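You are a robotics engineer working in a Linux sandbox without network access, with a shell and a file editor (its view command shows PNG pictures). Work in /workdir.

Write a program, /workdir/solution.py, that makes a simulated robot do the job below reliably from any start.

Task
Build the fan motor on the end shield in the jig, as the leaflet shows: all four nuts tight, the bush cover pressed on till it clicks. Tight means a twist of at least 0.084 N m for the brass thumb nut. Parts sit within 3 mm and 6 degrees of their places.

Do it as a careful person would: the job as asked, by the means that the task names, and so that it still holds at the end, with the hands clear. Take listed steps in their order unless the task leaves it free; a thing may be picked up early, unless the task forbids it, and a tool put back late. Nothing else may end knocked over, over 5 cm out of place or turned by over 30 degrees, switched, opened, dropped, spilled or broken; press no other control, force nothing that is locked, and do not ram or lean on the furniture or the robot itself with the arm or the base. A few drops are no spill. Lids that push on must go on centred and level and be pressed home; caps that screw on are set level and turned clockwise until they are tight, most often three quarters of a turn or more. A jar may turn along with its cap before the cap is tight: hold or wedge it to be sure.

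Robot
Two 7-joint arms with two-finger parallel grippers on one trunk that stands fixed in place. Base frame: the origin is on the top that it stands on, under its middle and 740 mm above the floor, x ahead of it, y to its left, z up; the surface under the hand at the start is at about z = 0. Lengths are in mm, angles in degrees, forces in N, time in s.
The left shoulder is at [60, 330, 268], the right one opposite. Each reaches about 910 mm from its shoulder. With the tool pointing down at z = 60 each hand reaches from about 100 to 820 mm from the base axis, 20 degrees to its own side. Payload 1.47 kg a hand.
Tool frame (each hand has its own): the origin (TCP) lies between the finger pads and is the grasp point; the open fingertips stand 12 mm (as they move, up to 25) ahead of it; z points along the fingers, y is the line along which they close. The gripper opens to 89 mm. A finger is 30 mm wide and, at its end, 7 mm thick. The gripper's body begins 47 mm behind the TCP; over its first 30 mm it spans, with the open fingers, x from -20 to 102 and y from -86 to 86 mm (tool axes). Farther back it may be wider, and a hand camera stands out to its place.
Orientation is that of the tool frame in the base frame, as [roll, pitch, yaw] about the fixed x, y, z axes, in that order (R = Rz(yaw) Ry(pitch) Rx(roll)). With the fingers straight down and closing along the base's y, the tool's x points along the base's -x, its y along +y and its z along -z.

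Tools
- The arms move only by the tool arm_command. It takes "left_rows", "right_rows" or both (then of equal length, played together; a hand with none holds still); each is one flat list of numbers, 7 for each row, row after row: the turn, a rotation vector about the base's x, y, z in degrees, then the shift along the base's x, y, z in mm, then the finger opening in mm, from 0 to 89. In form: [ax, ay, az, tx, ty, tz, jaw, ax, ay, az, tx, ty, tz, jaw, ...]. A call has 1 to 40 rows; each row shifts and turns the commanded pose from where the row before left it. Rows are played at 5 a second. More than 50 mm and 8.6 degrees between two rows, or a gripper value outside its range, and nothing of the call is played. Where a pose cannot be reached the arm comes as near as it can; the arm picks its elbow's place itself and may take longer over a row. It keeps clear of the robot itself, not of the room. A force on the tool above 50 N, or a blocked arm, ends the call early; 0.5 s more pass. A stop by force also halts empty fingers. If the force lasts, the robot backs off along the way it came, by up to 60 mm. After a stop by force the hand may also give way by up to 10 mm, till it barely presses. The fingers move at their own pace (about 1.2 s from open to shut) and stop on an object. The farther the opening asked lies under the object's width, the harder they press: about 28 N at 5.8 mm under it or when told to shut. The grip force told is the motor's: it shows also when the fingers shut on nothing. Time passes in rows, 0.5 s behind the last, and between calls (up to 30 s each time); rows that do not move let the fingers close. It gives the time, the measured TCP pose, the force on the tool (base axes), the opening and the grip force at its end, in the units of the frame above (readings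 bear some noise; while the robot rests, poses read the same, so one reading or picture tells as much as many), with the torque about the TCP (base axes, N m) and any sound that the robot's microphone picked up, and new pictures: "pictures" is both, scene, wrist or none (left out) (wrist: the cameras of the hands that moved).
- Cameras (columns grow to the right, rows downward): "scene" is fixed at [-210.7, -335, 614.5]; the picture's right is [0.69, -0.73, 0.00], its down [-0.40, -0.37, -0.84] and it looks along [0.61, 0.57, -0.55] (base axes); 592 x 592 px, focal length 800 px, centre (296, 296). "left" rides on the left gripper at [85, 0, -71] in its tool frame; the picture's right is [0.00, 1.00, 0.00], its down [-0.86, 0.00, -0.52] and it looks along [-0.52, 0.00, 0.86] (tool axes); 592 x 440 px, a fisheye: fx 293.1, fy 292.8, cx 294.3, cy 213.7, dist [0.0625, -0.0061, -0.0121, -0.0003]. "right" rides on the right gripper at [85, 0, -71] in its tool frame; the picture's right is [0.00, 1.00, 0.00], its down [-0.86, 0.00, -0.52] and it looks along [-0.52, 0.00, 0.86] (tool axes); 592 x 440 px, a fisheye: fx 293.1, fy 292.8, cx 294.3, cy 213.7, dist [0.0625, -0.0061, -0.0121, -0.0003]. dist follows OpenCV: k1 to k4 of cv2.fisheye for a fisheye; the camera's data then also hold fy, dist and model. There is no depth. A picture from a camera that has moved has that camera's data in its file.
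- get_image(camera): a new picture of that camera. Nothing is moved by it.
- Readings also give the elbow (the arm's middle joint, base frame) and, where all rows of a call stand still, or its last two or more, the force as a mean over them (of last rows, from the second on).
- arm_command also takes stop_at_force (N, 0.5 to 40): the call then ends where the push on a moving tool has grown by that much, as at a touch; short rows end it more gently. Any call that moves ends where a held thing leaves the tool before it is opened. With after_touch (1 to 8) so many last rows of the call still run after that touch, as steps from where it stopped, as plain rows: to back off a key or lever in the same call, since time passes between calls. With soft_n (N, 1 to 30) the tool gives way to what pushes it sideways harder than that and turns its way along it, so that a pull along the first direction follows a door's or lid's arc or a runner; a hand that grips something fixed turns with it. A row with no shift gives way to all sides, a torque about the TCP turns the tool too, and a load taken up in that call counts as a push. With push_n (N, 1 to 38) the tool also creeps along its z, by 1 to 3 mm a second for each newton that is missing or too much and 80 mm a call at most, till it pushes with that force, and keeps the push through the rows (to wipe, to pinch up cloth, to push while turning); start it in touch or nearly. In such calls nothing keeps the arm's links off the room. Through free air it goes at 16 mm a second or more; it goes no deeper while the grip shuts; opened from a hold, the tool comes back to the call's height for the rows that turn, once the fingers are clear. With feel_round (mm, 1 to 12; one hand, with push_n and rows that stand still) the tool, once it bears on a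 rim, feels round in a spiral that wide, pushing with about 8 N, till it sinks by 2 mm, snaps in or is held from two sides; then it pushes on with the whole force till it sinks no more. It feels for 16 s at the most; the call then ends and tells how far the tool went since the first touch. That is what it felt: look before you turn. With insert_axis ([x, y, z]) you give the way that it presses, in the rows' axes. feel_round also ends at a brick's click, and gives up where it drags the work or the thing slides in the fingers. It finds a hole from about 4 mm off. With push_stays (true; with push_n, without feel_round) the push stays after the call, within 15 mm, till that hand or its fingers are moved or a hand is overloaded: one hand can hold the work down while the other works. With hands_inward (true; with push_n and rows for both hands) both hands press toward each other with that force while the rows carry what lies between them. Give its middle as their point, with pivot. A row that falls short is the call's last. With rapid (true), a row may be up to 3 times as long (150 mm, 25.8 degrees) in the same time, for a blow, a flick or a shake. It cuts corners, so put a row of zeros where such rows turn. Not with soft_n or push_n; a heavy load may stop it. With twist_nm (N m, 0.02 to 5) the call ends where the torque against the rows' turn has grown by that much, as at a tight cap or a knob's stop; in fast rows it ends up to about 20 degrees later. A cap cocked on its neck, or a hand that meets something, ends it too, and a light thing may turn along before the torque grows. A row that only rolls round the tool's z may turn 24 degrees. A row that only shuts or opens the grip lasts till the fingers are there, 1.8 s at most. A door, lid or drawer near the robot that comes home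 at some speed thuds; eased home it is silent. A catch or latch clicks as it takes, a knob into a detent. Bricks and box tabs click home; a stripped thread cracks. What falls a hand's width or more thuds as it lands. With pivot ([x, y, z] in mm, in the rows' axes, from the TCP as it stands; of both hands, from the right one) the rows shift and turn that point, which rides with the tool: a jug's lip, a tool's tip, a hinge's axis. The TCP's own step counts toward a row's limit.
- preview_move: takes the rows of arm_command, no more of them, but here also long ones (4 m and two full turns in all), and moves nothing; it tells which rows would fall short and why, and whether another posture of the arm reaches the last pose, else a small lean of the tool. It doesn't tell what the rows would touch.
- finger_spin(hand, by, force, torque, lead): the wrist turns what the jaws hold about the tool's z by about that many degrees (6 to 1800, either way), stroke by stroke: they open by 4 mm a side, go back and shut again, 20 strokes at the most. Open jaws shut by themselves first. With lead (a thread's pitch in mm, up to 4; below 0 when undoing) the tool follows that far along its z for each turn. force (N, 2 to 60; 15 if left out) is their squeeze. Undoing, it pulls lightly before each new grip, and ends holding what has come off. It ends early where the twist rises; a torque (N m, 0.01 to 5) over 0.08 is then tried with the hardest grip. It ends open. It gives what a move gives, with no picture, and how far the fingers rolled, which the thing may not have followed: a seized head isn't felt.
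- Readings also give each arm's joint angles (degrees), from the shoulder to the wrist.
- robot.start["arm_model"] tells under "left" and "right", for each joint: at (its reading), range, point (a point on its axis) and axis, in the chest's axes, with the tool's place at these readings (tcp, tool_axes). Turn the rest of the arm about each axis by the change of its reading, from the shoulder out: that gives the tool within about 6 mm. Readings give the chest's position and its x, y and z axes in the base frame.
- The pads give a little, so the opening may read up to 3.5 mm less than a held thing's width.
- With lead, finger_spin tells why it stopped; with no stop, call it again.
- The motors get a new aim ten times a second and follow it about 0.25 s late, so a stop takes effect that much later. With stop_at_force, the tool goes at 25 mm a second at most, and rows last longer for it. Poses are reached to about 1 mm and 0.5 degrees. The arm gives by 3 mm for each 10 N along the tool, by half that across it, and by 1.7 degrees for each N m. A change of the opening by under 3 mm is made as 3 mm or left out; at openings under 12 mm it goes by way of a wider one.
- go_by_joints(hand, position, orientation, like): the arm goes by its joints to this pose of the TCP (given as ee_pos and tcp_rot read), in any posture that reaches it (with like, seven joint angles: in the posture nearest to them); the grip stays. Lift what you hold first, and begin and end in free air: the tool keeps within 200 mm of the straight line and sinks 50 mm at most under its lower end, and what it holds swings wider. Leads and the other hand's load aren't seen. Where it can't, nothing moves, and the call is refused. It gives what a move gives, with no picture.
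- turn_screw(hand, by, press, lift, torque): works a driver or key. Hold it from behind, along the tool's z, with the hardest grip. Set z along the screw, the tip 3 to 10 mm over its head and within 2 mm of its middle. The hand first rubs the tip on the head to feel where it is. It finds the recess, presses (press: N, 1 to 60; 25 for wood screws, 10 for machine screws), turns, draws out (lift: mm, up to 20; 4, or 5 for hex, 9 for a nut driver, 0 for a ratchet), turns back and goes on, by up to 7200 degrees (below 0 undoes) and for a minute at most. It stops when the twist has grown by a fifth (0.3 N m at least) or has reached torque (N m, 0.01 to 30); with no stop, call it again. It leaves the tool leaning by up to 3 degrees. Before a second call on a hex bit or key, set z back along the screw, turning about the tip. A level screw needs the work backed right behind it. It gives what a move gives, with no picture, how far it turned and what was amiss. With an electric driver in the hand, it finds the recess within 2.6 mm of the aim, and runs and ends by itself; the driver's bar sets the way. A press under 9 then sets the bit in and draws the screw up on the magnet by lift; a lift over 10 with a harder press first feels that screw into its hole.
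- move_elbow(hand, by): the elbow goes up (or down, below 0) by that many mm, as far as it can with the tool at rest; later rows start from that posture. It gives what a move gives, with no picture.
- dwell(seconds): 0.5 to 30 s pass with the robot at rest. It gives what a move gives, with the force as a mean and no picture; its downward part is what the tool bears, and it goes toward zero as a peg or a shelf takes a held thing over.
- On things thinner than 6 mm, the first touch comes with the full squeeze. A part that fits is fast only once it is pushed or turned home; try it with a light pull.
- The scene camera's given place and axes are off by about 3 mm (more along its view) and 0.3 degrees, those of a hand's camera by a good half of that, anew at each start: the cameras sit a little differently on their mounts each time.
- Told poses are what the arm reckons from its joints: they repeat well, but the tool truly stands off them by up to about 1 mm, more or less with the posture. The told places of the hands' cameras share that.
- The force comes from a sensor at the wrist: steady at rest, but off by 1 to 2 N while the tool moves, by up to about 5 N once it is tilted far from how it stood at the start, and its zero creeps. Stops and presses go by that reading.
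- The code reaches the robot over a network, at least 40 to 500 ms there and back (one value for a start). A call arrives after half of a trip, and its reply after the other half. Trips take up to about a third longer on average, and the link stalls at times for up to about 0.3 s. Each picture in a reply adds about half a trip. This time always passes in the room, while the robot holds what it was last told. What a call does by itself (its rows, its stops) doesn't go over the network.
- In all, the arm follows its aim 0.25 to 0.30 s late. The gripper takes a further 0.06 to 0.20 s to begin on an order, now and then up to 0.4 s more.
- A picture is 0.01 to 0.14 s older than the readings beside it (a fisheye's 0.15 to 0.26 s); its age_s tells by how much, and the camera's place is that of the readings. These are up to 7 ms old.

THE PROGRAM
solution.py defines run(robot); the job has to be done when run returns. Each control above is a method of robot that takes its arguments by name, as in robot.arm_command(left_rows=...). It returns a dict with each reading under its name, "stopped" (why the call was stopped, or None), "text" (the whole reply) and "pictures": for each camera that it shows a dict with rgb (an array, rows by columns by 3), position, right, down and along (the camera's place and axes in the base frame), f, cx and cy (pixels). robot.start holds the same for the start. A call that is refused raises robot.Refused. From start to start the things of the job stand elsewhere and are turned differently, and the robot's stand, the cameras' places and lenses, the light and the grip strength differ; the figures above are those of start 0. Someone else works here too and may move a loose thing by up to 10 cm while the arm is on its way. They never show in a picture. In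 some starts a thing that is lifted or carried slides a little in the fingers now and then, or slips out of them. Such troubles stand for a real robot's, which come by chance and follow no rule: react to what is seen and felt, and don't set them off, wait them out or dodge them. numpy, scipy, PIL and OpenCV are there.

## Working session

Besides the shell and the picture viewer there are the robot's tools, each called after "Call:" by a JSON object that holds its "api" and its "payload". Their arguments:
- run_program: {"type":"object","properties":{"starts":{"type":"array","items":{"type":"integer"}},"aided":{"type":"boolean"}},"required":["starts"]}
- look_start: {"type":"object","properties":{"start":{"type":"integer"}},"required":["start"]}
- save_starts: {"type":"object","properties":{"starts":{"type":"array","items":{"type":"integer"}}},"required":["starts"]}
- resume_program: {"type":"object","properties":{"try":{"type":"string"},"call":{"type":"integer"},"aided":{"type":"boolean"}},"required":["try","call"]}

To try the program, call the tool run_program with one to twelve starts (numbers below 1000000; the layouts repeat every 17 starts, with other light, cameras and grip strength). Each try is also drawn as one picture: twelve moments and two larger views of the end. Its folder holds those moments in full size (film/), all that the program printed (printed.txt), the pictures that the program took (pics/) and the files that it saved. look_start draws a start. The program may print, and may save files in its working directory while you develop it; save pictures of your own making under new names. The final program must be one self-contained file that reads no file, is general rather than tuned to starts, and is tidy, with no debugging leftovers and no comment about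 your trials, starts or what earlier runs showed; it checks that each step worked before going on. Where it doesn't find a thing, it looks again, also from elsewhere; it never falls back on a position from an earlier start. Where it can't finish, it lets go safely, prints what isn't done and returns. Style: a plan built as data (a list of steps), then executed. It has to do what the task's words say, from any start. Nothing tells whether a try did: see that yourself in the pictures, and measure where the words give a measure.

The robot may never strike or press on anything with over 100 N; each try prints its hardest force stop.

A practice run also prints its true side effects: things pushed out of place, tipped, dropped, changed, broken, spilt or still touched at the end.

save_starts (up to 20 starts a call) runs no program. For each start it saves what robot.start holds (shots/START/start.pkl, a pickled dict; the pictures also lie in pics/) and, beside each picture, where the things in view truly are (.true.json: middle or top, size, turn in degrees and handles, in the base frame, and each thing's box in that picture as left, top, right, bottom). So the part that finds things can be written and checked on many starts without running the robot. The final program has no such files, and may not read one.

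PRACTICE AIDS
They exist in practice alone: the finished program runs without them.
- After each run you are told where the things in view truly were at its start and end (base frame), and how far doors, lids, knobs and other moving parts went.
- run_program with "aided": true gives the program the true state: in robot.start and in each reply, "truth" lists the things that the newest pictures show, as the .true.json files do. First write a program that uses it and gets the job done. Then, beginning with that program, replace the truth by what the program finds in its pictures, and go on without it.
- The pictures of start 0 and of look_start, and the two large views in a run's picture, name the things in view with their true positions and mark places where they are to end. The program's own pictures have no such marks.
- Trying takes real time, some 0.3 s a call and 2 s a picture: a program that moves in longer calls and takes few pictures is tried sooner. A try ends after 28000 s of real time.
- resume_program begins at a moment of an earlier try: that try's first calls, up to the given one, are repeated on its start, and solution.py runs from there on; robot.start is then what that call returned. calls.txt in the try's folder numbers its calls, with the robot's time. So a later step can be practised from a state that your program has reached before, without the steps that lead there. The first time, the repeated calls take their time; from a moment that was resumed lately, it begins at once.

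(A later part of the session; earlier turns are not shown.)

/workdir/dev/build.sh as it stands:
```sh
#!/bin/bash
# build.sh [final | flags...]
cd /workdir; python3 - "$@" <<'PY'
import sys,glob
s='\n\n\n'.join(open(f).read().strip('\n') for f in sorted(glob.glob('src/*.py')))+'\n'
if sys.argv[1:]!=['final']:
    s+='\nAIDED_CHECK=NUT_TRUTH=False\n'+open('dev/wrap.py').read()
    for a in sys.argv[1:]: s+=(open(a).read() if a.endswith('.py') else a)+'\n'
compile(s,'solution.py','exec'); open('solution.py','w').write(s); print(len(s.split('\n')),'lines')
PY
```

```bash
cd /workdir/dev; export OMP_NUM_THREADS=1; (python3 dry.py 0 1 2 3 4 5 6 7 8 > /tmp/d1.txt 2>&1 &  python3 dry.py 9 10 11 12 13 14 15 16 > /tmp/d2.txt 2>&1; wait); cat /tmp/d1.txt /tmp/d2.txt | cut -c1-420; cd ..; dev/build.sh AIDED_CHECK=False; awk 'length>120' src/*.py
```

```text
L0 homes 59 -29 | rotor l SHIFT [10, 146, 104, 0, -10]>[14, 283, 104, 0, -10] | cpu 5 rows 827 hops 120
L1 homes 29 -59 | rotor l SHIFT [-58, 99, 104, 5, -20]>[-42, 287, 104, 0, -20] | nut r SHIFT [-1, 176, 29, 22, -10]>[-4, 284, 29, 2, -10] | cpu 5 rows 877 hops 131
L2 homes 45 -59 | capac l SHIFT [-82, 538, 39, 96, -20]>[-73, 525, 39, 44, -20] | rotor l use [-17, 292, 31, -72, -20]>[8, 512, 31, -62, 70] | front l SHIFT [-80, 337, 30, 42, -20]>[-72, 411, 30, 43, -20] | cpu 5 rows 945 hops 122
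L3 homes 59 -45 | bush l SHIFT [-41, 145, 33, 4, -10]>[-58, 273, 33, 0, -10] | front l SHIFT [15, 187, 34, -40, -10]>[62, 283, 34, 0, -10] | nut l SHIFT [-75, 150, 30, 22, -20]>[-76, 284, 30, 47, -20] | cpu 6 rows 934 hops 119
L4 homes 59 14 | rotor l use [2, 373, 31, -137, -20]>[16, 392, 31, -62, 70] | front l SHIFT [-83, 153, 28, 82, -30]>[-66, 297, 31, 0, -30] | nut l SHIFT [-28, 201, 31, 96, -30]>[-52, 290, 31, 2, -30] | cpu 8 rows 959 hops 129
L5 homes 59 14 | bush l SHIFT [-40, 182, 31, -2, -10]>[-50, 283, 31, 0, -10] | nut l SHIFT [-79, 306, 30, 109, -20]>[-74, 325, 30, 0, -20] | cpu 7 rows 871 hops 125
L6 homes 45 -59 | nut r SHIFT [80, 525, 29, -115, -10]>[54, 452, 29, 0, -10] | nut r SHIFT [1, 113, 31, -37, -30]>[6, 298, 31, 0, -30] | bush l SHIFT [-154, 114, 31, 35, -30]>[76, 280, 31, -88, -30] | cpu 7 rows 984 hops 134
L7 homes 59 -45 | front l SHIFT [-24, 170, 32, 14, -10]>[46, 293, 32, 0, -10] | nut l SHIFT [-75, 563, 29, 86, -10]>[-74, 528, 29, 45, -10] | cover l SHIFT [-56, 173, 32, 6, -10]>[-66, 283, 32, 0, -10] | cpu 5 rows 919 hops 139
L8 homes 59 14 | front l SHIFT [-31, 117, 37, 43, -30]>[-58, 279, 37, 0, -30] | cpu 6 rows 825 hops 111
L9 homes 45 -59 | felt  l SHIFT [-6, 371, 44, 36, 0]>[-26, 290, 26, 0, 0] | stato l SHIFT [-65, 182, 35, 18, -10]>[-66, 283, 35, 0, -10] | rotor l SHIFT [-8, 328, 35, -29, 0]>[-31, 268, 35, -115, 0] | rotor l use [-32, 266, 31, -114, -20]>[8, 472, 31, -62, 70] | cpu 8 rows 990 hops 139
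L10 homes 59 -59 | rotor l SHIFT [-39, 414, 35, 41, 0]>[-44, 458, 35, -43, 0] | rotor l use [-45, 463, 31, -42, -20]>[-52, 512, 31, 62, 70] | nut r SHIFT [89, 435, 27, -116, 0]>[77, 400, 27, 1, 0] | colla l SHIFT [-74, 190, 29, -5, -10]>[-74, 283, 29, 0, -10] | cpu 5 rows 994 hops 136
L11 homes 59 14 | cover l SHIFT [-45, 181, 32, -7, -10]>[-58, 283, 32, 0, -10] | cpu 7 rows 822 hops 109
L12 homes 45 -59 | stato l SHIFT [22, 143, 38, 37, -20]>[38, 276, 38, 0, -20] | bush l SHIFT [-32, 166, 29, -5, -10]>[-32, 290, 29, 43, -10] | cpu 4 rows 868 hops 113
L13 homes 29 -59 | nut l SHIFT [-82, 152, 30, 24, -20]>[-74, 285, 30, 0, -20] | bush r SHIFT [85, 580, 31, -135, -30]>[77, 487, 31, -44, -30] | cpu 6 rows 871 hops 127
L14 homes 59 14 | nut l SHIFT [-86, 357, 31, 84, -30]>[-75, 370, 31, 1, -30] | cpu 6 rows 827 hops 117
L15 homes 59 -14 | bush l SHIFT [-41, 125, 34, -6, -20]>[-50, 277, 34, 0, -20] | stato l SHIFT [99, 169, 38, 67, -20]>[86, 276, 38, 0, -20] | cpu 5 rows 885 hops 121
L16 homes 59 -45 | bush l SHIFT [-43, 168, 31, -13, -10]>[-10, 283, 31, 0, -10] | space l SHIFT [-70, 123, 30, 7, -20]>[-74, 317, 30, 0, -20] | front l SHIFT [-3, 176, 34, -18, -10]>[46, 283, 34, 0, -10] | cpu 5 rows 937 hops 133
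1623 lines
```

Call:
{"api": "run_program", "payload": {"starts": [217,219,215,205,206,208,210,213,214,207,211,220], "aided": false}}

```text
start 217: the program ran to its end; ended at 1790 s after 770 calls; force stops 0; side effects: none; picture: runs/022_start217/film.png
truly, at the start (base frame, mm): bronze bush middle [266.0, -133.0, 7.0], turned -35.0 degrees; felt oil ring middle [369.0, 289.0, 23.0], turned -97.0 degrees; bronze bush middle [100.0, 256.0, 7.0], turned 40.0 degrees; felt oil ring middle [370.0, 234.0, 23.0], turned -90.0 degrees; wound stator middle [503.0, 302.0, 21.0], turned -174.0 degrees; cage rotor middle [217.0, 346.0, 50.0], turned -96.0 degrees; blue spacer middle [309.0, 180.0, 6.0], turned 159.0 degrees; red fibre washer middle [370.0, 179.0, 22.0], turned -90.0 degrees; front end shield middle [228.0, 181.0, 13.0], turned -114.0 degrees; white shaft collar middle [358.0, 4.0, 8.0], turned -91.0 degrees; box capacitor middle [212.0, -164.0, 16.0], turned -52.0 degrees; brass thumb nut middle [83.0, 177.0, 7.0], turned -58.0 degrees; brass thumb nut middle [281.0, -278.0, 7.0], turned -30.0 degrees; brass thumb nut middle [306.0, -203.0, 7.0], turned 135.0 degrees; brass thumb nut middle [220.0, 115.0, 7.0], turned 70.0 degrees; black bush cover middle [379.0, -361.0, 8.0], turned 72.0 degrees
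truly, at the end (base frame, mm): felt oil ring middle [251.0, 14.0, 92.0], turned -101.0 degrees; bronze bush middle [251.0, 14.0, 91.0], turned 165.0 degrees; wound stator middle [250.0, 14.0, 52.0], turned -90.0 degrees; cage rotor middle [251.0, 14.0, 76.0], turned 175.0 degrees; front end shield middle [251.0, 14.0, 76.0], turned -90.0 degrees; white shaft collar middle [251.0, 15.0, 109.0], turned -16.0 degrees; box capacitor middle [297.0, 14.0, 40.0], turned -90.0 degrees; brass thumb nut middle [273.0, 37.0, 92.0], turned 36.0 degrees; brass thumb nut middle [273.0, -9.0, 92.0], turned -31.0 degrees; brass thumb nut middle [227.0, 37.0, 92.0], turned -40.0 degrees; brass thumb nut middle [227.0, -9.0, 92.0], turned -1.0 degrees; black bush cover middle [251.0, 14.0, 92.0], turned 164.0 degrees

start 219: the program ran to its end; ended at 1677 s after 783 calls; force stops 0; side effects: none; picture: runs/022_start219/film.png
truly, at the start (base frame, mm): bronze bush middle [427.0, 383.0, 7.0], turned 66.0 degrees; felt oil ring middle [370.0, 589.0, 23.0], turned -90.0 degrees; bronze bush middle [157.0, 246.0, 7.0], turned -152.0 degrees; felt oil ring middle [370.0, 534.0, 23.0], turned -90.0 degrees; wound stator middle [28.0, 498.0, 21.0], turned 166.0 degrees; cage rotor middle [106.0, 502.0, 50.0], turned -50.0 degrees; blue spacer middle [403.0, 338.0, 6.0], turned -21.0 degrees; red fibre washer middle [370.0, 479.0, 22.0], turned -90.0 degrees; front end shield middle [181.0, -26.0, 13.0], turned -74.0 degrees; white shaft collar middle [327.0, 135.0, 8.0], turned 162.0 degrees; box capacitor middle [383.0, 77.0, 16.0], turned 141.0 degrees; brass thumb nut middle [162.0, 153.0, 7.0], turned 173.0 degrees; brass thumb nut middle [422.0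, 2.0, 7.0], turned -46.0 degrees; brass thumb nut middle [221.0, 440.0, 7.0], turned -19.0 degrees; brass thumb nut middle [288.0, -29.0, 7.0], turned 63.0 degrees; black bush cover middle [270.0, 165.0, 8.0], turned 66.0 degrees
truly, at the end (base frame, mm): wound stator middle [251.0, 314.0, 52.0], turned 0.0 degrees; cage rotor middle [251.0, 314.0, 76.0], turned -124.0 degrees; front end shield middle [251.0, 314.0, 76.0], turned 0.0 degrees; white shaft collar middle [252.0, 314.0, 109.0], turned -167.0 degrees; box capacitor middle [297.0, 315.0, 40.0], turned 90.0 degrees; brass thumb nut middle [273.0, 337.0, 92.0], turned 26.0 degrees; brass thumb nut middle [273.0, 291.0, 92.0], turned -173.0 degrees; brass thumb nut middle [227.0, 291.0, 92.0], turned -75.0 degrees; brass thumb nut middle [227.0, 337.0, 92.0], turned -103.0 degrees; black bush cover middle [251.0, 314.0, 92.0], turned 110.0 degrees; parts bin middle [530.0, -430.0, 63.0], turned -88.0 degrees; rear end shield middle [264.0, 314.0, 58.0], turned -90.0 degrees

start 215: the program ran to its end; ended at 1606 s after 746 calls; force stops 0; side effects: none; picture: runs/022_start215/film.png
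truly, at the start (base frame, mm): bronze bush middle [422.0, 437.0, 7.0], turned -122.0 degrees; felt oil ring middle [607.0, 296.0, 23.0], turned -135.0 degrees; bronze bush middle [467.0, 262.0, 7.0], turned 128.0 degrees; felt oil ring middle [569.0, 257.0, 23.0], turned -135.0 degrees; wound stator middle [364.0, 394.0, 21.0], turned -122.0 degrees; cage rotor middle [307.0, 329.0, 50.0], turned 155.0 degrees; blue spacer middle [277.0, 94.0, 6.0], turned -139.0 degrees; red fibre washer middle [530.0, 218.0, 22.0], turned -135.0 degrees; front end shield middle [245.0, -11.0, 13.0], turned -89.0 degrees; white shaft collar middle [200.0, -79.0, 8.0], turned -126.0 degrees; box capacitor middle [108.0, 46.0, 16.0], turned 52.0 degrees; brass thumb nut middle [376.0, 60.0, 7.0], turned -73.0 degrees; brass thumb nut middle [283.0, 53.0, 7.0], turned -169.0 degrees; brass thumb nut middle [436.0, 206.0, 7.0], turned 58.0 degrees; brass thumb nut middle [114.0, -95.0, 7.0], turned 122.0 degrees; black bush cover middle [185.0, 204.0, 8.0], turned 23.0 degrees
truly, at the end (base frame, mm): wound stator middle [329.0, 187.0, 52.0], turned 135.0 degrees; cage rotor middle [329.0, 186.0, 76.0], turned 110.0 degrees; front end shield middle [329.0, 186.0, 76.0], turned -45.0 degrees; white shaft collar middle [329.0, 186.0, 109.0], turned -96.0 degrees; box capacitor middle [361.0, 154.0, 40.0], turned 45.0 degrees; brass thumb nut middle [296.0, 187.0, 92.0], turned 0.0 degrees; brass thumb nut middle [361.0, 187.0, 92.0], turned 55.0 degrees; brass thumb nut middle [329.0, 219.0, 92.0], turned 28.0 degrees; brass thumb nut middle [329.0, 154.0, 92.0], turned -64.0 degrees; black bush cover middle [329.0, 186.0, 92.0], turned 24.0 degrees; fan motor leaflet middle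 [538.0, -55.0, 133.0], turned -133.0 degrees

start 205: the program ran to its end; ended at 1643 s after 764 calls; force stops 0; side effects: none; picture: runs/022_start205/film.png
truly, at the start (base frame, mm): bronze bush middle [259.0, -176.0, 7.0], turned 9.0 degrees; felt oil ring middle [370.0, 289.0, 23.0], turned -90.0 degrees; bronze bush middle [225.0, -99.0, 7.0], turned 45.0 degrees; felt oil ring middle [370.0, 234.0, 23.0], turned -90.0 degrees; wound stator middle [278.0, 166.0, 21.0], turned -69.0 degrees; cage rotor middle [109.0, 252.0, 50.0], turned -158.0 degrees; blue spacer middle [431.0, 240.0, 6.0], turned -87.0 degrees; red fibre washer middle [370.0, 179.0, 22.0], turned -90.0 degrees; front end shield middle [131.0, 88.0, 13.0], turned 136.0 degrees; white shaft collar middle [398.0, -253.0, 8.0], turned -118.0 degrees; box capacitor middle [385.0, 29.0, 16.0], turned -172.0 degrees; brass thumb nut middle [233.0, -334.0, 7.0], turned 111.0 degrees; brass thumb nut middle [408.0, 91.0, 7.0], turned -76.0 degrees; brass thumb nut middle [315.0, -213.0, 7.0], turned -156.0 degrees; brass thumb nut middle [355.0, 90.0, 7.0], turned -79.0 degrees; black bush cover middle [191.0, -152.0, 8.0], turned -108.0 degrees
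truly, at the end (base frame, mm): bronze bush middle [250.0, 14.0, 90.0], turned 45.0 degrees; felt oil ring middle [250.0, 13.0, 92.0], turned 150.0 degrees; wound stator middle [250.0, 14.0, 52.0], turned -90.0 degrees; cage rotor middle [250.0, 14.0, 76.0], turned -112.0 degrees; front end shield middle [250.0, 14.0, 76.0], turned -180.0 degrees; white shaft collar middle [250.0, 14.0, 109.0], turned -44.0 degrees; box capacitor middle [296.0, 13.0, 40.0], turned 90.0 degrees; brass thumb nut middle [273.0, -10.0, 92.0], turned -57.0 degrees; brass thumb nut middle [273.0, 36.0, 92.0], turned -32.0 degrees; brass thumb nut middle [227.0, 37.0, 92.0], turned -46.0 degrees; brass thumb nut middle [227.0, -9.0, 92.0], turned 38.0 degrees; black bush cover middle [250.0, 14.0, 92.0], turned -152.0 degrees
Trying again: the front shield is not in the fingers.

start 206: the program ran to its end; ended at 2010 s after 930 calls; force stops 0; side effects: none; picture: runs/022_start206/film.png
truly, at the start (base frame, mm): bronze bush middle [322.0, 382.0, 7.0], turned -69.0 degrees; felt oil ring middle [420.0, 339.0, 23.0], turned -90.0 degrees; bronze bush middle [491.0, 391.0, 7.0], turned 141.0 degrees; felt oil ring middle [420.0, 284.0, 23.0], turned -90.0 degrees; wound stator middle [436.0, 69.0, 21.0], turned -165.0 degrees; cage rotor middle [339.0, 226.0, 15.0], turned -179.0 degrees; blue spacer middle [517.0, 350.0, 6.0], turned -153.0 degrees; red fibre washer middle [420.0, 229.0, 22.0], turned -90.0 degrees; front end shield middle [107.0, 8.0, 13.0], turned 52.0 degrees; white shaft collar middle [238.0, -68.0, 8.0], turned 18.0 degrees; box capacitor middle [124.0, -205.0, 16.0], turned 14.0 degrees; brass thumb nut middle [342.0, -97.0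, 7.0], turned -132.0 degrees; brass thumb nut middle [279.0, -152.0, 7.0], turned -180.0 degrees; brass thumb nut middle [474.0, -109.0, 7.0], turned 55.0 degrees; brass thumb nut middle [400.0, -132.0, 7.0], turned 98.0 degrees; black bush cover middle [290.0, -235.0, 8.0], turned 8.0 degrees
truly, at the end (base frame, mm): wound stator middle [300.0, 65.0, 52.0], turned -90.0 degrees; cage rotor middle [300.0, 65.0, 76.0], turned 85.0 degrees; front end shield middle [300.0, 65.0, 76.0], turned 90.0 degrees; white shaft collar middle [299.0, 65.0, 109.0], turned -10.0 degrees; box capacitor middle [347.0, 64.0, 40.0], turned 90.0 degrees; brass thumb nut middle [277.0, 41.0, 92.0], turned -29.0 degrees; brass thumb nut middle [323.0, 87.0, 92.0], turned -39.0 degrees; brass thumb nut middle [323.0, 41.0, 92.0], turned -46.0 degrees; brass thumb nut middle [277.0, 87.0, 92.0], turned -35.0 degrees; black bush cover middle [300.0, 65.0, 92.0], turned 83.0 degrees
Trying again: the felt ring is not in the fingers.

start 208: the program ran to its end; ended at 1833 s after 931 calls; force stops 0; side effects: none; picture: runs/022_start208/film.png
truly, at the start (base frame, mm): bronze bush middle [273.0, -5.0, 7.0], turned -133.0 degrees; felt oil ring middle [607.0, 296.0, 23.0], turned -135.0 degrees; bronze bush middle [209.0, 166.0, 7.0], turned -156.0 degrees; felt oil ring middle [569.0, 257.0, 23.0], turned -135.0 degrees; wound stator middle [506.0, 472.0, 21.0], turned 52.0 degrees; cage rotor middle [420.0, 327.0, 16.0], turned 135.0 degrees; blue spacer middle [459.0, 154.0, 6.0], turned -65.0 degrees; red fibre washer middle [530.0, 218.0, 22.0], turned -135.0 degrees; front end shield middle [62.0, 179.0, 13.0], turned 89.0 degrees; white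 shaft collar middle [242.0, -52.0, 8.0], turned -75.0 degrees; box capacitor middle [198.0, 76.0, 16.0], turned -178.0 degrees; brass thumb nut middle [476.0, 252.0, 7.0], turned -118.0 degrees; brass thumb nut middle [234.0, 227.0, 7.0], turned -22.0 degrees; brass thumb nut middle [372.0, 298.0, 7.0], turned -13.0 degrees; brass thumb nut middle [168.0, -112.0, 7.0], turned -21.0 degrees; black bush cover middle [416.0, 115.0, 8.0], turned -31.0 degrees
truly, at the end (base frame, mm): wound stator middle [328.0, 186.0, 52.0], turned -45.0 degrees; cage rotor middle [329.0, 186.0, 76.0], turned 110.0 degrees; blue spacer middle [329.0, 186.0, 70.0], turned -90.0 degrees; front end shield middle [329.0, 186.0, 76.0], turned 135.0 degrees; white shaft collar middle [329.0, 186.0, 109.0], turned -30.0 degrees; box capacitor middle [361.0, 154.0, 40.0], turned -135.0 degrees; brass thumb nut middle [329.0, 219.0, 92.0], turned 74.0 degrees; brass thumb nut middle [361.0, 187.0, 92.0], turned 89.0 degrees; brass thumb nut middle [296.0, 187.0, 92.0], turned -132.0 degrees; brass thumb nut middle [329.0, 154.0, 92.0], turned -155.0 degrees; black bush cover middle [329.0, 186.0, 92.0], turned -60.0 degrees; fan motor leaflet middle [487.0, -43.0, 133.0], turned -141.0 degrees
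Trying again: the nut is not in the fingers.

start 210: the program ran to its end; ended at 1794 s after 794 calls; force stops 0; side effects: none; picture: runs/022_start210/film.png
truly, at the start (base frame, mm): bronze bush middle [246.0, 181.0, 7.0], turned 135.0 degrees; felt oil ring middle [320.0, 339.0, 23.0], turned -90.0 degrees; bronze bush middle [-37.0, 288.0, 7.0], turned -179.0 degrees; felt oil ring middle [320.0, 284.0, 23.0], turned -90.0 degrees; wound stator middle [287.0, 442.0, 21.0], turned -37.0 degrees; cage rotor middle [-4.0, 102.0, 50.0], turned 7.0 degrees; blue spacer middle [203.0, 186.0, 6.0], turned -71.0 degrees; red fibre washer middle [320.0, 229.0, 22.0], turned -90.0 degrees; front end shield middle [129.0, -58.0, 13.0], turned -83.0 degrees; white shaft collar middle [333.0, -43.0, 8.0], turned 19.0 degrees; box capacitor middle [58.0, 89.0, 16.0], turned 138.0 degrees; brass thumb nut middle [165.0, -322.0, 7.0], turned 144.0 degrees; brass thumb nut middle [287.0, -161.0, 7.0], turned 94.0 degrees; brass thumb nut middle [150.0, 189.0, 7.0], turned 145.0 degrees; brass thumb nut middle [245.0, -139.0, 7.0], turned -129.0 degrees; black bush cover middle [398.0, -236.0, 8.0], turned -165.0 degrees
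truly, at the end (base frame, mm): felt oil ring middle [200.0, 65.0, 92.0], turned 180.0 degrees; bronze bush middle [200.0, 65.0, 91.0], turned -166.0 degrees; wound stator middle [200.0, 64.0, 52.0], turned -90.0 degrees; cage rotor middle [200.0, 65.0, 76.0], turned -24.0 degrees; front end shield middle [200.0, 65.0, 76.0], turned 180.0 degrees; white shaft collar middle [200.0, 65.0, 109.0], turned 62.0 degrees; box capacitor middle [246.0, 64.0, 40.0], turned 90.0 degrees; brass thumb nut middle [223.0, 41.0, 92.0], turned 8.0 degrees; brass thumb nut middle [177.0, 87.0, 92.0], turned -97.0 degrees; brass thumb nut middle [177.0, 41.0, 92.0], turned -61.0 degrees; brass thumb nut middle [223.0, 87.0, 92.0], turned 6.0 degrees; black bush cover middle [200.0, 65.0, 92.0], turned -91.0 degrees; parts bin middle [480.0, -680.0, 63.0], turned -88.0 degrees

start 213: the program ran to its end; ended at 1852 s after 809 calls; force stops 0; side effects: none; picture: runs/022_start213/film.png
truly, at the start (base frame, mm): bronze bush middle [202.0, 56.0, 7.0], turned 166.0 degrees; felt oil ring middle [420.0, 339.0, 23.0], turned -90.0 degrees; bronze bush middle [355.0, 173.0, 7.0], turned -159.0 degrees; felt oil ring middle [421.0, 284.0, 23.0], turned -71.0 degrees; wound stator middle [134.0, 167.0, 21.0], turned 43.0 degrees; cage rotor middle [404.0, 268.0, 15.0], turned 53.0 degrees; blue spacer middle [459.0, 311.0, 6.0], turned 149.0 degrees; red fibre washer middle [420.0, 229.0, 22.0], turned -90.0 degrees; front end shield middle [213.0, -58.0, 13.0], turned -96.0 degrees; white shaft collar middle [455.0, -303.0, 8.0], turned 147.0 degrees; box capacitor middle [439.0, 61.0, 16.0], turned 21.0 degrees; brass thumb nut middle [345.0, -131.0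, 7.0], turned -3.0 degrees; brass thumb nut middle [457.0, -45.0, 7.0], turned 23.0 degrees; brass thumb nut middle [411.0, 107.0, 7.0], turned 11.0 degrees; brass thumb nut middle [398.0, -151.0, 7.0], turned -12.0 degrees; black bush cover middle [386.0, -246.0, 8.0], turned -145.0 degrees
truly, at the end (base frame, mm): felt oil ring middle [300.0, 65.0, 92.0], turned 106.0 degrees; bronze bush middle [300.0, 65.0, 91.0], turned 135.0 degrees; wound stator middle [301.0, 65.0, 52.0], turned 0.0 degrees; cage rotor middle [300.0, 65.0, 76.0], turned 72.0 degrees; front end shield middle [300.0, 65.0, 76.0], turned -90.0 degrees; white shaft collar middle [300.0, 65.0, 109.0], turned -123.0 degrees; box capacitor middle [346.0, 65.0, 40.0], turned 90.0 degrees; brass thumb nut middle [277.0, 87.0, 92.0], turned -130.0 degrees; brass thumb nut middle [323.0, 87.0, 92.0], turned -117.0 degrees; brass thumb nut middle [277.0, 41.0, 92.0], turned -18.0 degrees; brass thumb nut middle [323.0, 41.0, 92.0], turned -7.0 degrees; black bush cover middle [300.0, 65.0, 92.0], turned -71.0 degrees

start 214: the program ran to its end; ended at 1865 s after 910 calls; force stops 0; side effects: none; picture: runs/022_start214/film.png
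truly, at the start (base frame, mm): bronze bush middle [258.0, 213.0, 7.0], turned 141.0 degrees; felt oil ring middle [370.0, 389.0, 23.0], turned -90.0 degrees; bronze bush middle [425.0, 495.0, 7.0], turned 166.0 degrees; felt oil ring middle [370.0, 334.0, 23.0], turned -90.0 degrees; wound stator middle [302.0, 289.0, 21.0], turned 6.0 degrees; cage rotor middle [406.0, 71.0, 15.0], turned -88.0 degrees; blue spacer middle [156.0, 164.0, 6.0], turned 138.0 degrees; red fibre washer middle [370.0, 279.0, 22.0], turned -90.0 degrees; front end shield middle [194.0, -53.0, 13.0], turned -34.0 degrees; white shaft collar middle [112.0, 151.0, 8.0], turned -64.0 degrees; box capacitor middle [271.0, -23.0, 16.0], turned 17.0 degrees; brass thumb nut middle [314.0, -41.0, 7.0], turned -113.0 degrees; brass thumb nut middle [67.0, 105.0, 7.0], turned -117.0 degrees; brass thumb nut middle [357.0, 120.0, 7.0], turned -170.0 degrees; brass thumb nut middle [433.0, -17.0, 7.0], turned 124.0 degrees; black bush cover middle [384.0, -170.0, 8.0], turned -140.0 degrees
truly, at the end (base frame, mm): wound stator middle [250.0, 114.0, 52.0], turned 0.0 degrees; cage rotor middle [251.0, 114.0, 76.0], turned -32.0 degrees; blue spacer middle [250.0, 114.0, 70.0], turned 111.0 degrees; front end shield middle [251.0, 114.0, 76.0], turned -89.0 degrees; white shaft collar middle [251.0, 114.0, 109.0], turned -46.0 degrees; box capacitor middle [297.0, 115.0, 40.0], turned 90.0 degrees; brass thumb nut middle [227.0, 91.0, 92.0], turned -32.0 degrees; brass thumb nut middle [273.0, 137.0, 92.0], turned -15.0 degrees; brass thumb nut middle [227.0, 137.0, 92.0], turned -166.0 degrees; brass thumb nut middle [273.0, 91.0, 92.0], turned -37.0 degrees; black bush cover middle [251.0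, 114.0, 92.0], turned -76.0 degrees
Trying again: the stator is not in the fingers.
Trying again: the left arm has no clear way.

start 207: the program ran to its end; ended at 2030 s after 832 calls; force stops 0; side effects: none; picture: runs/022_start207/film.png
truly, at the start (base frame, mm): bronze bush middle [418.0, 159.0, 7.0], turned -42.0 degrees; felt oil ring middle [370.0, 489.0, 23.0], turned -97.0 degrees; bronze bush middle [175.0, 231.0, 7.0], turned -97.0 degrees; felt oil ring middle [370.0, 434.0, 23.0], turned -90.0 degrees; wound stator middle [462.0, 530.0, 21.0], turned 55.0 degrees; cage rotor middle [310.0, 473.0, 50.0], turned 69.0 degrees; blue spacer middle [416.0, 230.0, 6.0], turned -9.0 degrees; red fibre washer middle [370.0, 379.0, 22.0], turned -90.0 degrees; front end shield middle [238.0, 379.0, 13.0], turned -115.0 degrees; white shaft collar middle [259.0, 80.0, 8.0], turned 109.0 degrees; box capacitor middle [253.0, 33.0, 16.0], turned 31.0 degrees; brass thumb nut middle [393.0, 318.0, 7.0], turned -94.0 degrees; brass thumb nut middle [303.0, 86.0, 7.0], turned -172.0 degrees; brass thumb nut middle [102.0, 183.0, 7.0], turned -143.0 degrees; brass thumb nut middle [387.0, 67.0, 7.0], turned -97.0 degrees; black bush cover middle [396.0, -84.0, 8.0], turned 48.0 degrees
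truly, at the end (base frame, mm): wound stator middle [250.0, 213.0, 52.0], turned -1.0 degrees; cage rotor middle [250.0, 214.0, 76.0], turned 36.0 degrees; front end shield middle [250.0, 214.0, 76.0], turned -90.0 degrees; white shaft collar middle [251.0, 214.0, 109.0], turned 153.0 degrees; box capacitor middle [296.0, 213.0, 40.0], turned 90.0 degrees; brass thumb nut middle [273.0, 237.0, 92.0], turned 69.0 degrees; brass thumb nut middle [227.0, 190.0, 92.0], turned -91.0 degrees; brass thumb nut middle [227.0, 236.0, 92.0], turned -52.0 degrees; brass thumb nut middle [273.0, 191.0, 92.0], turned 112.0 degrees; black bush cover middle [250.0, 214.0, 92.0], turned 93.0 degrees; parts bin middle [530.0, -530.0, 63.0], turned -88.0 degrees

start 211: the program ran to its end; ended at 1935 s after 915 calls; force stops 0; side effects: none; picture: runs/022_start211/film.png
truly, at the start (base frame, mm): bronze bush middle [246.0, 417.0, 7.0], turned 166.0 degrees; felt oil ring middle [420.0, 439.0, 23.0], turned -90.0 degrees; bronze bush middle [268.0, 9.0, 7.0], turned 23.0 degrees; felt oil ring middle [420.0, 384.0, 23.0], turned -90.0 degrees; wound stator middle [427.0, 62.0, 21.0], turned -81.0 degrees; cage rotor middle [289.0, 375.0, 50.0], turned 83.0 degrees; blue spacer middle [438.0, 536.0, 6.0], turned 16.0 degrees; red fibre washer middle [420.0, 329.0, 22.0], turned -90.0 degrees; front end shield middle [203.0, 264.0, 13.0], turned -100.0 degrees; white shaft collar middle [317.0, -34.0, 8.0], turned 126.0 degrees; box capacitor middle [370.0, -11.0, 16.0], turned -77.0 degrees; brass thumb nut middle [400.0, 203.0, 7.0], turned 30.0 degrees; brass thumb nut middle [199.0, -216.0, 7.0], turned 101.0 degrees; brass thumb nut middle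 [537.0, -90.0, 7.0], turned -115.0 degrees; brass thumb nut middle [217.0, 37.0, 7.0], turned -149.0 degrees; black bush cover middle [155.0, 189.0, 8.0], turned 25.0 degrees
truly, at the end (base frame, mm): wound stator middle [300.0, 165.0, 52.0], turned -90.0 degrees; cage rotor middle [300.0, 165.0, 76.0], turned 68.0 degrees; front end shield middle [300.0, 165.0, 76.0], turned -90.0 degrees; white shaft collar middle [300.0, 165.0, 109.0], turned -174.0 degrees; box capacitor middle [346.0, 164.0, 40.0], turned -90.0 degrees; brass thumb nut middle [323.0, 187.0, 92.0], turned -130.0 degrees; brass thumb nut middle [323.0, 141.0, 92.0], turned 175.0 degrees; brass thumb nut middle [277.0, 187.0, 92.0], turned -37.0 degrees; brass thumb nut middle [277.0, 141.0, 92.0], turned -33.0 degrees; black bush cover middle [300.0, 165.0, 92.0], turned 86.0 degrees
Trying again: the fingers did not close on the nut.

start 220: the program ran to its end; ended at 1659 s after 804 calls; force stops 0; side effects: none; picture: runs/022_start220/film.png
truly, at the start (base frame, mm): bronze bush middle [182.0, 219.0, 7.0], turned 94.0 degrees; felt oil ring middle [420.0, 439.0, 23.0], turned -90.0 degrees; bronze bush middle [466.0, 83.0, 7.0], turned -78.0 degrees; felt oil ring middle [420.0, 384.0, 23.0], turned -90.0 degrees; wound stator middle [458.0, 226.0, 21.0], turned -16.0 degrees; cage rotor middle [232.0, 473.0, 50.0], turned 38.0 degrees; blue spacer middle [104.0, 212.0, 6.0], turned -78.0 degrees; red fibre washer middle [420.0, 329.0, 22.0], turned -90.0 degrees; front end shield middle [233.0, 321.0, 13.0], turned -21.0 degrees; white shaft collar middle [243.0, -6.0, 8.0], turned -98.0 degrees; box capacitor middle [356.0, 17.0, 16.0], turned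 -70.0 degrees; brass thumb nut middle [397.0, -28.0, 7.0], turned 28.0 degrees; brass thumb nut middle [217.0, 59.0, 7.0], turned 28.0 degrees; brass thumb nut middle [282.0, 54.0, 7.0], turned 116.0 degrees; brass thumb nut middle [125.0, 65.0, 7.0], turned -16.0 degrees; black bush cover middle [254.0, -205.0, 8.0], turned 73.0 degrees
truly, at the end (base frame, mm): wound stator middle [300.0, 163.0, 52.0], turned 180.0 degrees; cage rotor middle [301.0, 163.0, 76.0], turned -11.0 degrees; front end shield middle [301.0, 163.0, 76.0], turned 0.0 degrees; white shaft collar middle [301.0, 163.0, 109.0], turned -38.0 degrees; box capacitor middle [346.0, 163.0, 40.0], turned -90.0 degrees; brass thumb nut middle [323.0, 140.0, 92.0], turned -123.0 degrees; brass thumb nut middle [323.0, 186.0, 92.0], turned 94.0 degrees; brass thumb nut middle [277.0, 140.0, 92.0], turned -90.0 degrees; brass thumb nut middle [277.0, 186.0, 92.0], turned -57.0 degrees; black bush cover middle [301.0, 163.0, 92.0], turned 149.0 degrees
```

```bash
cd /workdir; ls runs/022_start217; for s in 217 219 215 205 206 208 210 213 214 207 211 220; do d=runs/022_start$s; echo "== $s: tight $(grep -c 'torque asked' $d/log.txt) snap $(grep -c 'snap' $d/log.txt) ins $(grep -c 'INSERTED True' $d/log.txt)/$(grep -c 'INSERTED' $d/log.txt) feel $(grep -c 'feel_ro' $d/log.txt) crack $(grep -ci 'crack' $d/log.txt) thud $(grep -ci 'thud' $d/log.txt) REF $(grep -c REFUSED $d/log.txt)"; grep TROUBLE $d/log.txt | cut -c1-150; done; cat runs/022_start217/printed.txt | head -30
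```

```text
calls.txt
film
film.png
log.txt
meta.pkl
pics
printed.txt
solution.py
== 217: tight 4 snap 1 ins 16/16 feel 6 crack 0 thud 0 REF 0
== 219: tight 4 snap 1 ins 16/16 feel 7 crack 0 thud 0 REF 1
== 215: tight 4 snap 1 ins 16/16 feel 6 crack 0 thud 0 REF 0
== 205: tight 4 snap 1 ins 16/16 feel 5 crack 0 thud 0 REF 0
 TROUBLE fit the front shield is not in the fingers
== 206: tight 4 snap 1 ins 16/16 feel 6 crack 0 thud 0 REF 0
 TROUBLE fit the felt ring is not in the fingers
== 208: tight 4 snap 1 ins 16/16 feel 5 crack 0 thud 0 REF 0
 TROUBLE fit the nut is not in the fingers
== 210: tight 4 snap 1 ins 16/16 feel 6 crack 0 thud 0 REF 0
== 213: tight 4 snap 1 ins 16/16 feel 7 crack 0 thud 0 REF 0
== 214: tight 4 snap 1 ins 16/16 feel 7 crack 0 thud 0 REF 0
 TROUBLE fit the stator is not in the fingers
 TROUBLE fit the left arm has no clear way
== 207: tight 4 snap 1 ins 16/17 feel 7 crack 0 thud 0 REF 0
== 211: tight 4 snap 1 ins 16/16 feel 4 crack 0 thud 0 REF 0
 TROUBLE fit the fingers did not close on the nut
== 220: tight 4 snap 1 ins 16/16 feel 6 crack 0 thud 0 REF 0
```

View /workdir/runs/022_start217/film.png

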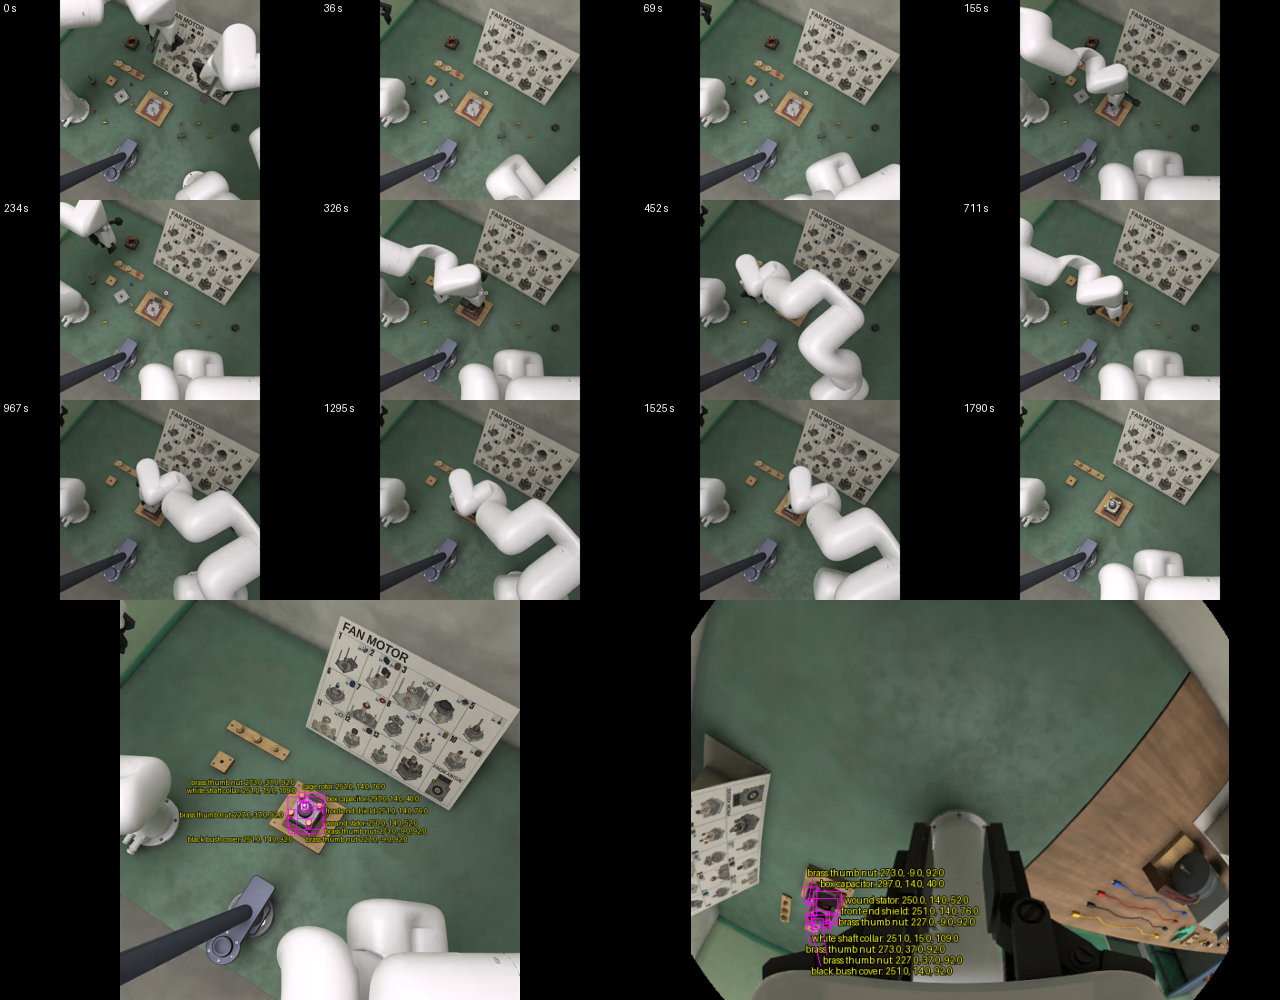

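```bash
cd /workdir; echo 214; grep -n -B28 -A22 'TROUBLE fit the left arm has no clear' runs/022_start214/log.txt | cut -c1-220; echo; echo 219; grep -n -B3 -A6 REFUSED runs/022_start219/log.txt | cut -c1-260
```

```text
214
179-  . 204 302s l go_by_joints [313.1  88.1 112.3] F [ 0.5  0.5 -0.4] w 42.8 0.1 e1/-2
180-  . 205 304s l go_by_joints [382.1  70.5  84.9] F [ 0.2  0.5 -0.2] w 42.8 0.0 e-1/-0
181-  . 206 305s l 2r j42 picture=wrist [382.   70.6  85.4] F [ 0.5  0.6 -0.4] w 42.8 0.1 e-1/-0
182- INSPECT rotor@[405.7  72.   15.2] ax[1.0, 0.05, 0.0] yaw3 -> rotor@[405.2  70.6  15.2] ax[1.0, 0.03, 0.0] yaw2 score 0.69 
183- TAKE l SHIFT rotor@[405.2  70.6  15.2] ax[1.0, 0.03, 0.0] yaw2 [-39. 414.  35.  41.  -0.] > [-44. 458.  35. -43.   0.]
184-  . 210 308s l 1r j42 [381.2  69.5  85.5] F [ 0.4  0.5 -0.3] w 42.8 0.0 e-1/-1
185-  . 211 312s l 13r j42 stop_at=5 [381.8  69.8  34.5] F [ 0.5  0.4 -0.1] w 42.8 0.0 e-0/-1
186-  . 212 313s l 1r j0 [381.8  69.8  34.3] F [ 0.3  0.4 -0.1] w 30.8 27.6 e-0/-1
187-  . 213 314s l 3r j0 [381.8  69.8  34.3] F [ 0.3  0.4 -0.1] w 30.8 27.7 e-0/-1
188-  . 214 316s l 7r j0 [381.3  69.5  85.3] F [ 0.6  0.4 -1.9] w 30.8 27.7 e-0/0
189-  . 216 319s l go_by_joints [388.8  10.   65.2] F [ 0.5  0.3 -1.9] w 30.8 28.1 e-0/-0
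190-  . 217 320s l 5r j0 stop_at=4 [388.5  10.5  42.5] F [ 0.4  0.3 -1.8] w 30.8 27.9 e-0/-0
191-  . 218 324s l 16r j0 stop_at=2 [388.   10.5  34.9] F [ 0.5  0.3 -1.8] w 30.8 28.1 e-0/-0 TOUCH
192-  . 219 325s l 1r j42 [388.1  10.4  35. ] F [ 0.4  0.3 -0.2] w 42.0 0.0 e-0/-0
193-  . 220 327s l 6r j42 [388.9  10.8  80. ] F [ 0.4  0.4 -0.4] w 42.4 0.2 e0/1
194-  . 224 329s l go_by_joints [389.5 -17.6  92.6] F [ 0.4  0.2 -0.2] w 42.0 0.0 e-0/2
195-  . 225 330s l 2r j42 picture=wrist [389.5 -16.9  93.5] F [0.6 0.2 0. ] w 42.0 0.0 e-0/1
196- INSPECT rotor@[389.3 -12.8  15.2] ax[0.06, -1.0, -0.0] yaw-177 -> rotor@[389.6 -13.   15.2] ax[0.04, -1.0, -0.0] yaw-178 score 0.67 
197-  . 229 333s l go_by_joints [389.4   2.4  89.1] F [ 0.5  0.2 -0.1] w 42.4 0.2 e0/2
198-  . 230 334s l go_by_joints [388.5  21.5  85.8] F [ 0.3  0.4 -0.2] w 42.0 0.2 e1/0
199-  . 231 335s l 2r j42 picture=wrist [388.5  21.4  85.8] F [ 0.3  0.3 -0.2] w 42.0 0.2 e1/0
200- INSPECT rotor@[389.6 -13.   15.2] ax[0.04, -1.0, -0.0] yaw-178 -> rotor@[389.4 -13.2  15.2] ax[0.05, -1.0, -0.0] yaw-177 score 0.67 
201- TAKE l SHIFT rotor@[389.4 -13.2  15.2] ax[0.05, -1.0, -0.0] yaw-177 [-43. 450.  35. -44.  -0.] > [-50. 535.  35.   0.   0.]
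202-  . 235 338s l 1r j42 [387.4  21.1  85.6] F [ 0.4  0.4 -0.2] w 42.0 0.1 e1/1
203-  . 236 342s l 13r j42 stop_at=5 [387.7  20.7  34.5] F [ 0.3  0.5 -0.1] w 42.0 0.0 e1/2
204-  . 237 343s l 1r j0 [387.8  20.7  34.7] F [0.2 0.6 0.3] w 30.8 27.7 e1/2
205-  . 238 344s l 3r j0 [387.8  20.7  34.7] F [0.4 0.4 0.4] w 30.8 28.0 e1/2
206-  . 239 346s l 7r j0 [387.5  20.7  84.9] F [ 0.3  0.4 -2.1] w 30.8 28.2 e2/1
207: TROUBLE fit the left arm has no clear way
208-  . 242 349s l 1r j0 [387.2  21.1  88.5] F [ 0.3  0.6 -1.9] w 30.8 28.2 e2/1
209-  . 243 350s l 2r j0 [350.5  55.8  88.5] F [ 0.3  0.4 -1.9] w 30.8 27.7 e2/1
210-  . 244 351s l go_by_joints [307.7  15.7  88.6] F [ 0.3  0.5 -1.9] w 30.8 27.8 e7/1
211-  . 245 353s l 4r j0 [382.6 -77.8  88.8] F [ 0.3  0.7 -1.9] w 30.8 27.5 e2/2
212-  . 246 354s l 1r j0 [382.1 -78.1  64.7] F [ 0.3  0.6 -1.5] w 30.8 28.2 e2/4
213-  . 247 355s l 5r j0 stop_at=4 [382.2 -78.3  42. ] F [ 0.2  0.4 -1.6] w 30.8 28.0 e2/5
214-  . 248 359s l 16r j0 stop_at=2 [382.2 -78.   34.9] F [ 0.4  0.5 -1.7] w 30.8 27.4 e2/4 TOUCH
215-  . 249 360s l 1r j42 [382.3 -78.1  35.1] F [ 0.3  0.5 -0.1] w 42.4 0.1 e2/4
216-  . 250 362s l 6r j42 [382.4 -77.8  79.9] F [ 0.3  0.6 -0.2] w 42.4 0.0 e3/4
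217-STEP 4 rotor call 250 t 362 real 703
218-  . 252 363s l 2r j42 [382.6 -77.6 129. ] F [ 0.4  0.7 -0.1] w 42.4 0.0 e4/5
219-  . 253 365s l go_by_joints [479.4 220.8 198.8] F [0.4 0.5 0. ] w 42.4 0.0 e1/-0
220-  . 254 367s l go_by_joints [379.6 463.  269.7] F [0.4 0.6 0.2] w 42.4 0.1 e-1/1
221-  . 255 369s l go_by_joints [189.9 553.5 340.1] F [0.4 0.4 0. ] w 42.4 0.1 e-1/7
222-  . 256 370s l 1r j42 [189.7 554.5 340.1] F [ 0.6  0.5 -0.1] w 42.4 0.0 e-1/7
223-  . 259 372s r 1r j19 [ 190.5 -555.8  340.1] F [ 0.2 -0.1 -0.1] w 18.0 0.0 e-1/-7
224-  . 261 373s r go_by_joints [ 357.7 -468.8  278. ] F [-0.2 -0.1 -0.1] w 18.0 0.0 e-0/0
225-  . 262 375s r go_by_joints [ 449.2 -263.4  215.4] F [ 0.4 -0.2 -0.3] w 18.0 0.0 e1/1
226-  . 263 377s r go_by_joints [389.1  -7.3 153.2] F [ 0.2 -0.5  0. ] w 18.0 0.2 e7/-2
227-  . 264 379s r 2r j19 picture=wrist [389.1  -7.3 153.3] F [ 0.3 -0.4  0. ] w 18.0 0.1 e7/-2
228- INSPECT rotor@[388.6  -7.   49.2] ax[0.0, 0.0, 1.0] yaw0 -> None score 0.14 
229-  . 266 382s r go_by_joints [ 448.4 -265.1  216. ] F [ 0.2 -0.4 -0.1] w 18.0 0.0 e0/-0

219
35-  . 49 61s r go_by_joints [ 378.4 -415.2  300.4] F [ 0.2 -0.5 -0.4] w 88.7 0.0 e-0/-1
36-  . 50 62s r go_by_joints [ 460.5 -226.   259. ] F [ 0.2  0.  -0.1] w 88.7 0.1 e1/1
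37-  . 51 64s r go_by_joints [417.5  15.6 216.3] F [ 0.1 -0.2 -0.4] w 88.7 0.1 e1/-0
38:  REFUSED go_by_joints it found no way there; nothing moved
39-  . 55 66s r go_by_joints [221.2 206.  175.9] F [ 0.1 -0.2 -0.3] w 88.7 0.0 e2/-2
40-  . 56 68s r 1r j88 [219.7 206.7 174.8] F [ 0.1 -0.4 -0.2] w 88.7 0.1 e2/-2
41-  . 57 69s r 2r j88 picture=wrist [220.1 206.7 175. ] F [ 0.  -0.2 -0.3] w 88.7 0.0 e2/-2
42-  . 60 72s r go_by_joints [197.3 130.  175.2] F [ 0.  -0.3 -0.2] w 88.7 0.1 e8/-4
43-  . 61 73s r 2r j88 picture=wrist [197.2 129.8 174.9] F [ 0.2 -0.2 -0.3] w 88.7 0.0 e8/-4
44-  . 64 76s r go_by_joints [191.7 111.4 174.7] F [-0.1 -0.3 -0.2] w 88.7 0.1 e12/-1 OFF [ 73.   2.   0. 124.   0.  54. -90.] [ 61.   2.  12. 124.  -1.  54. -89.]
```

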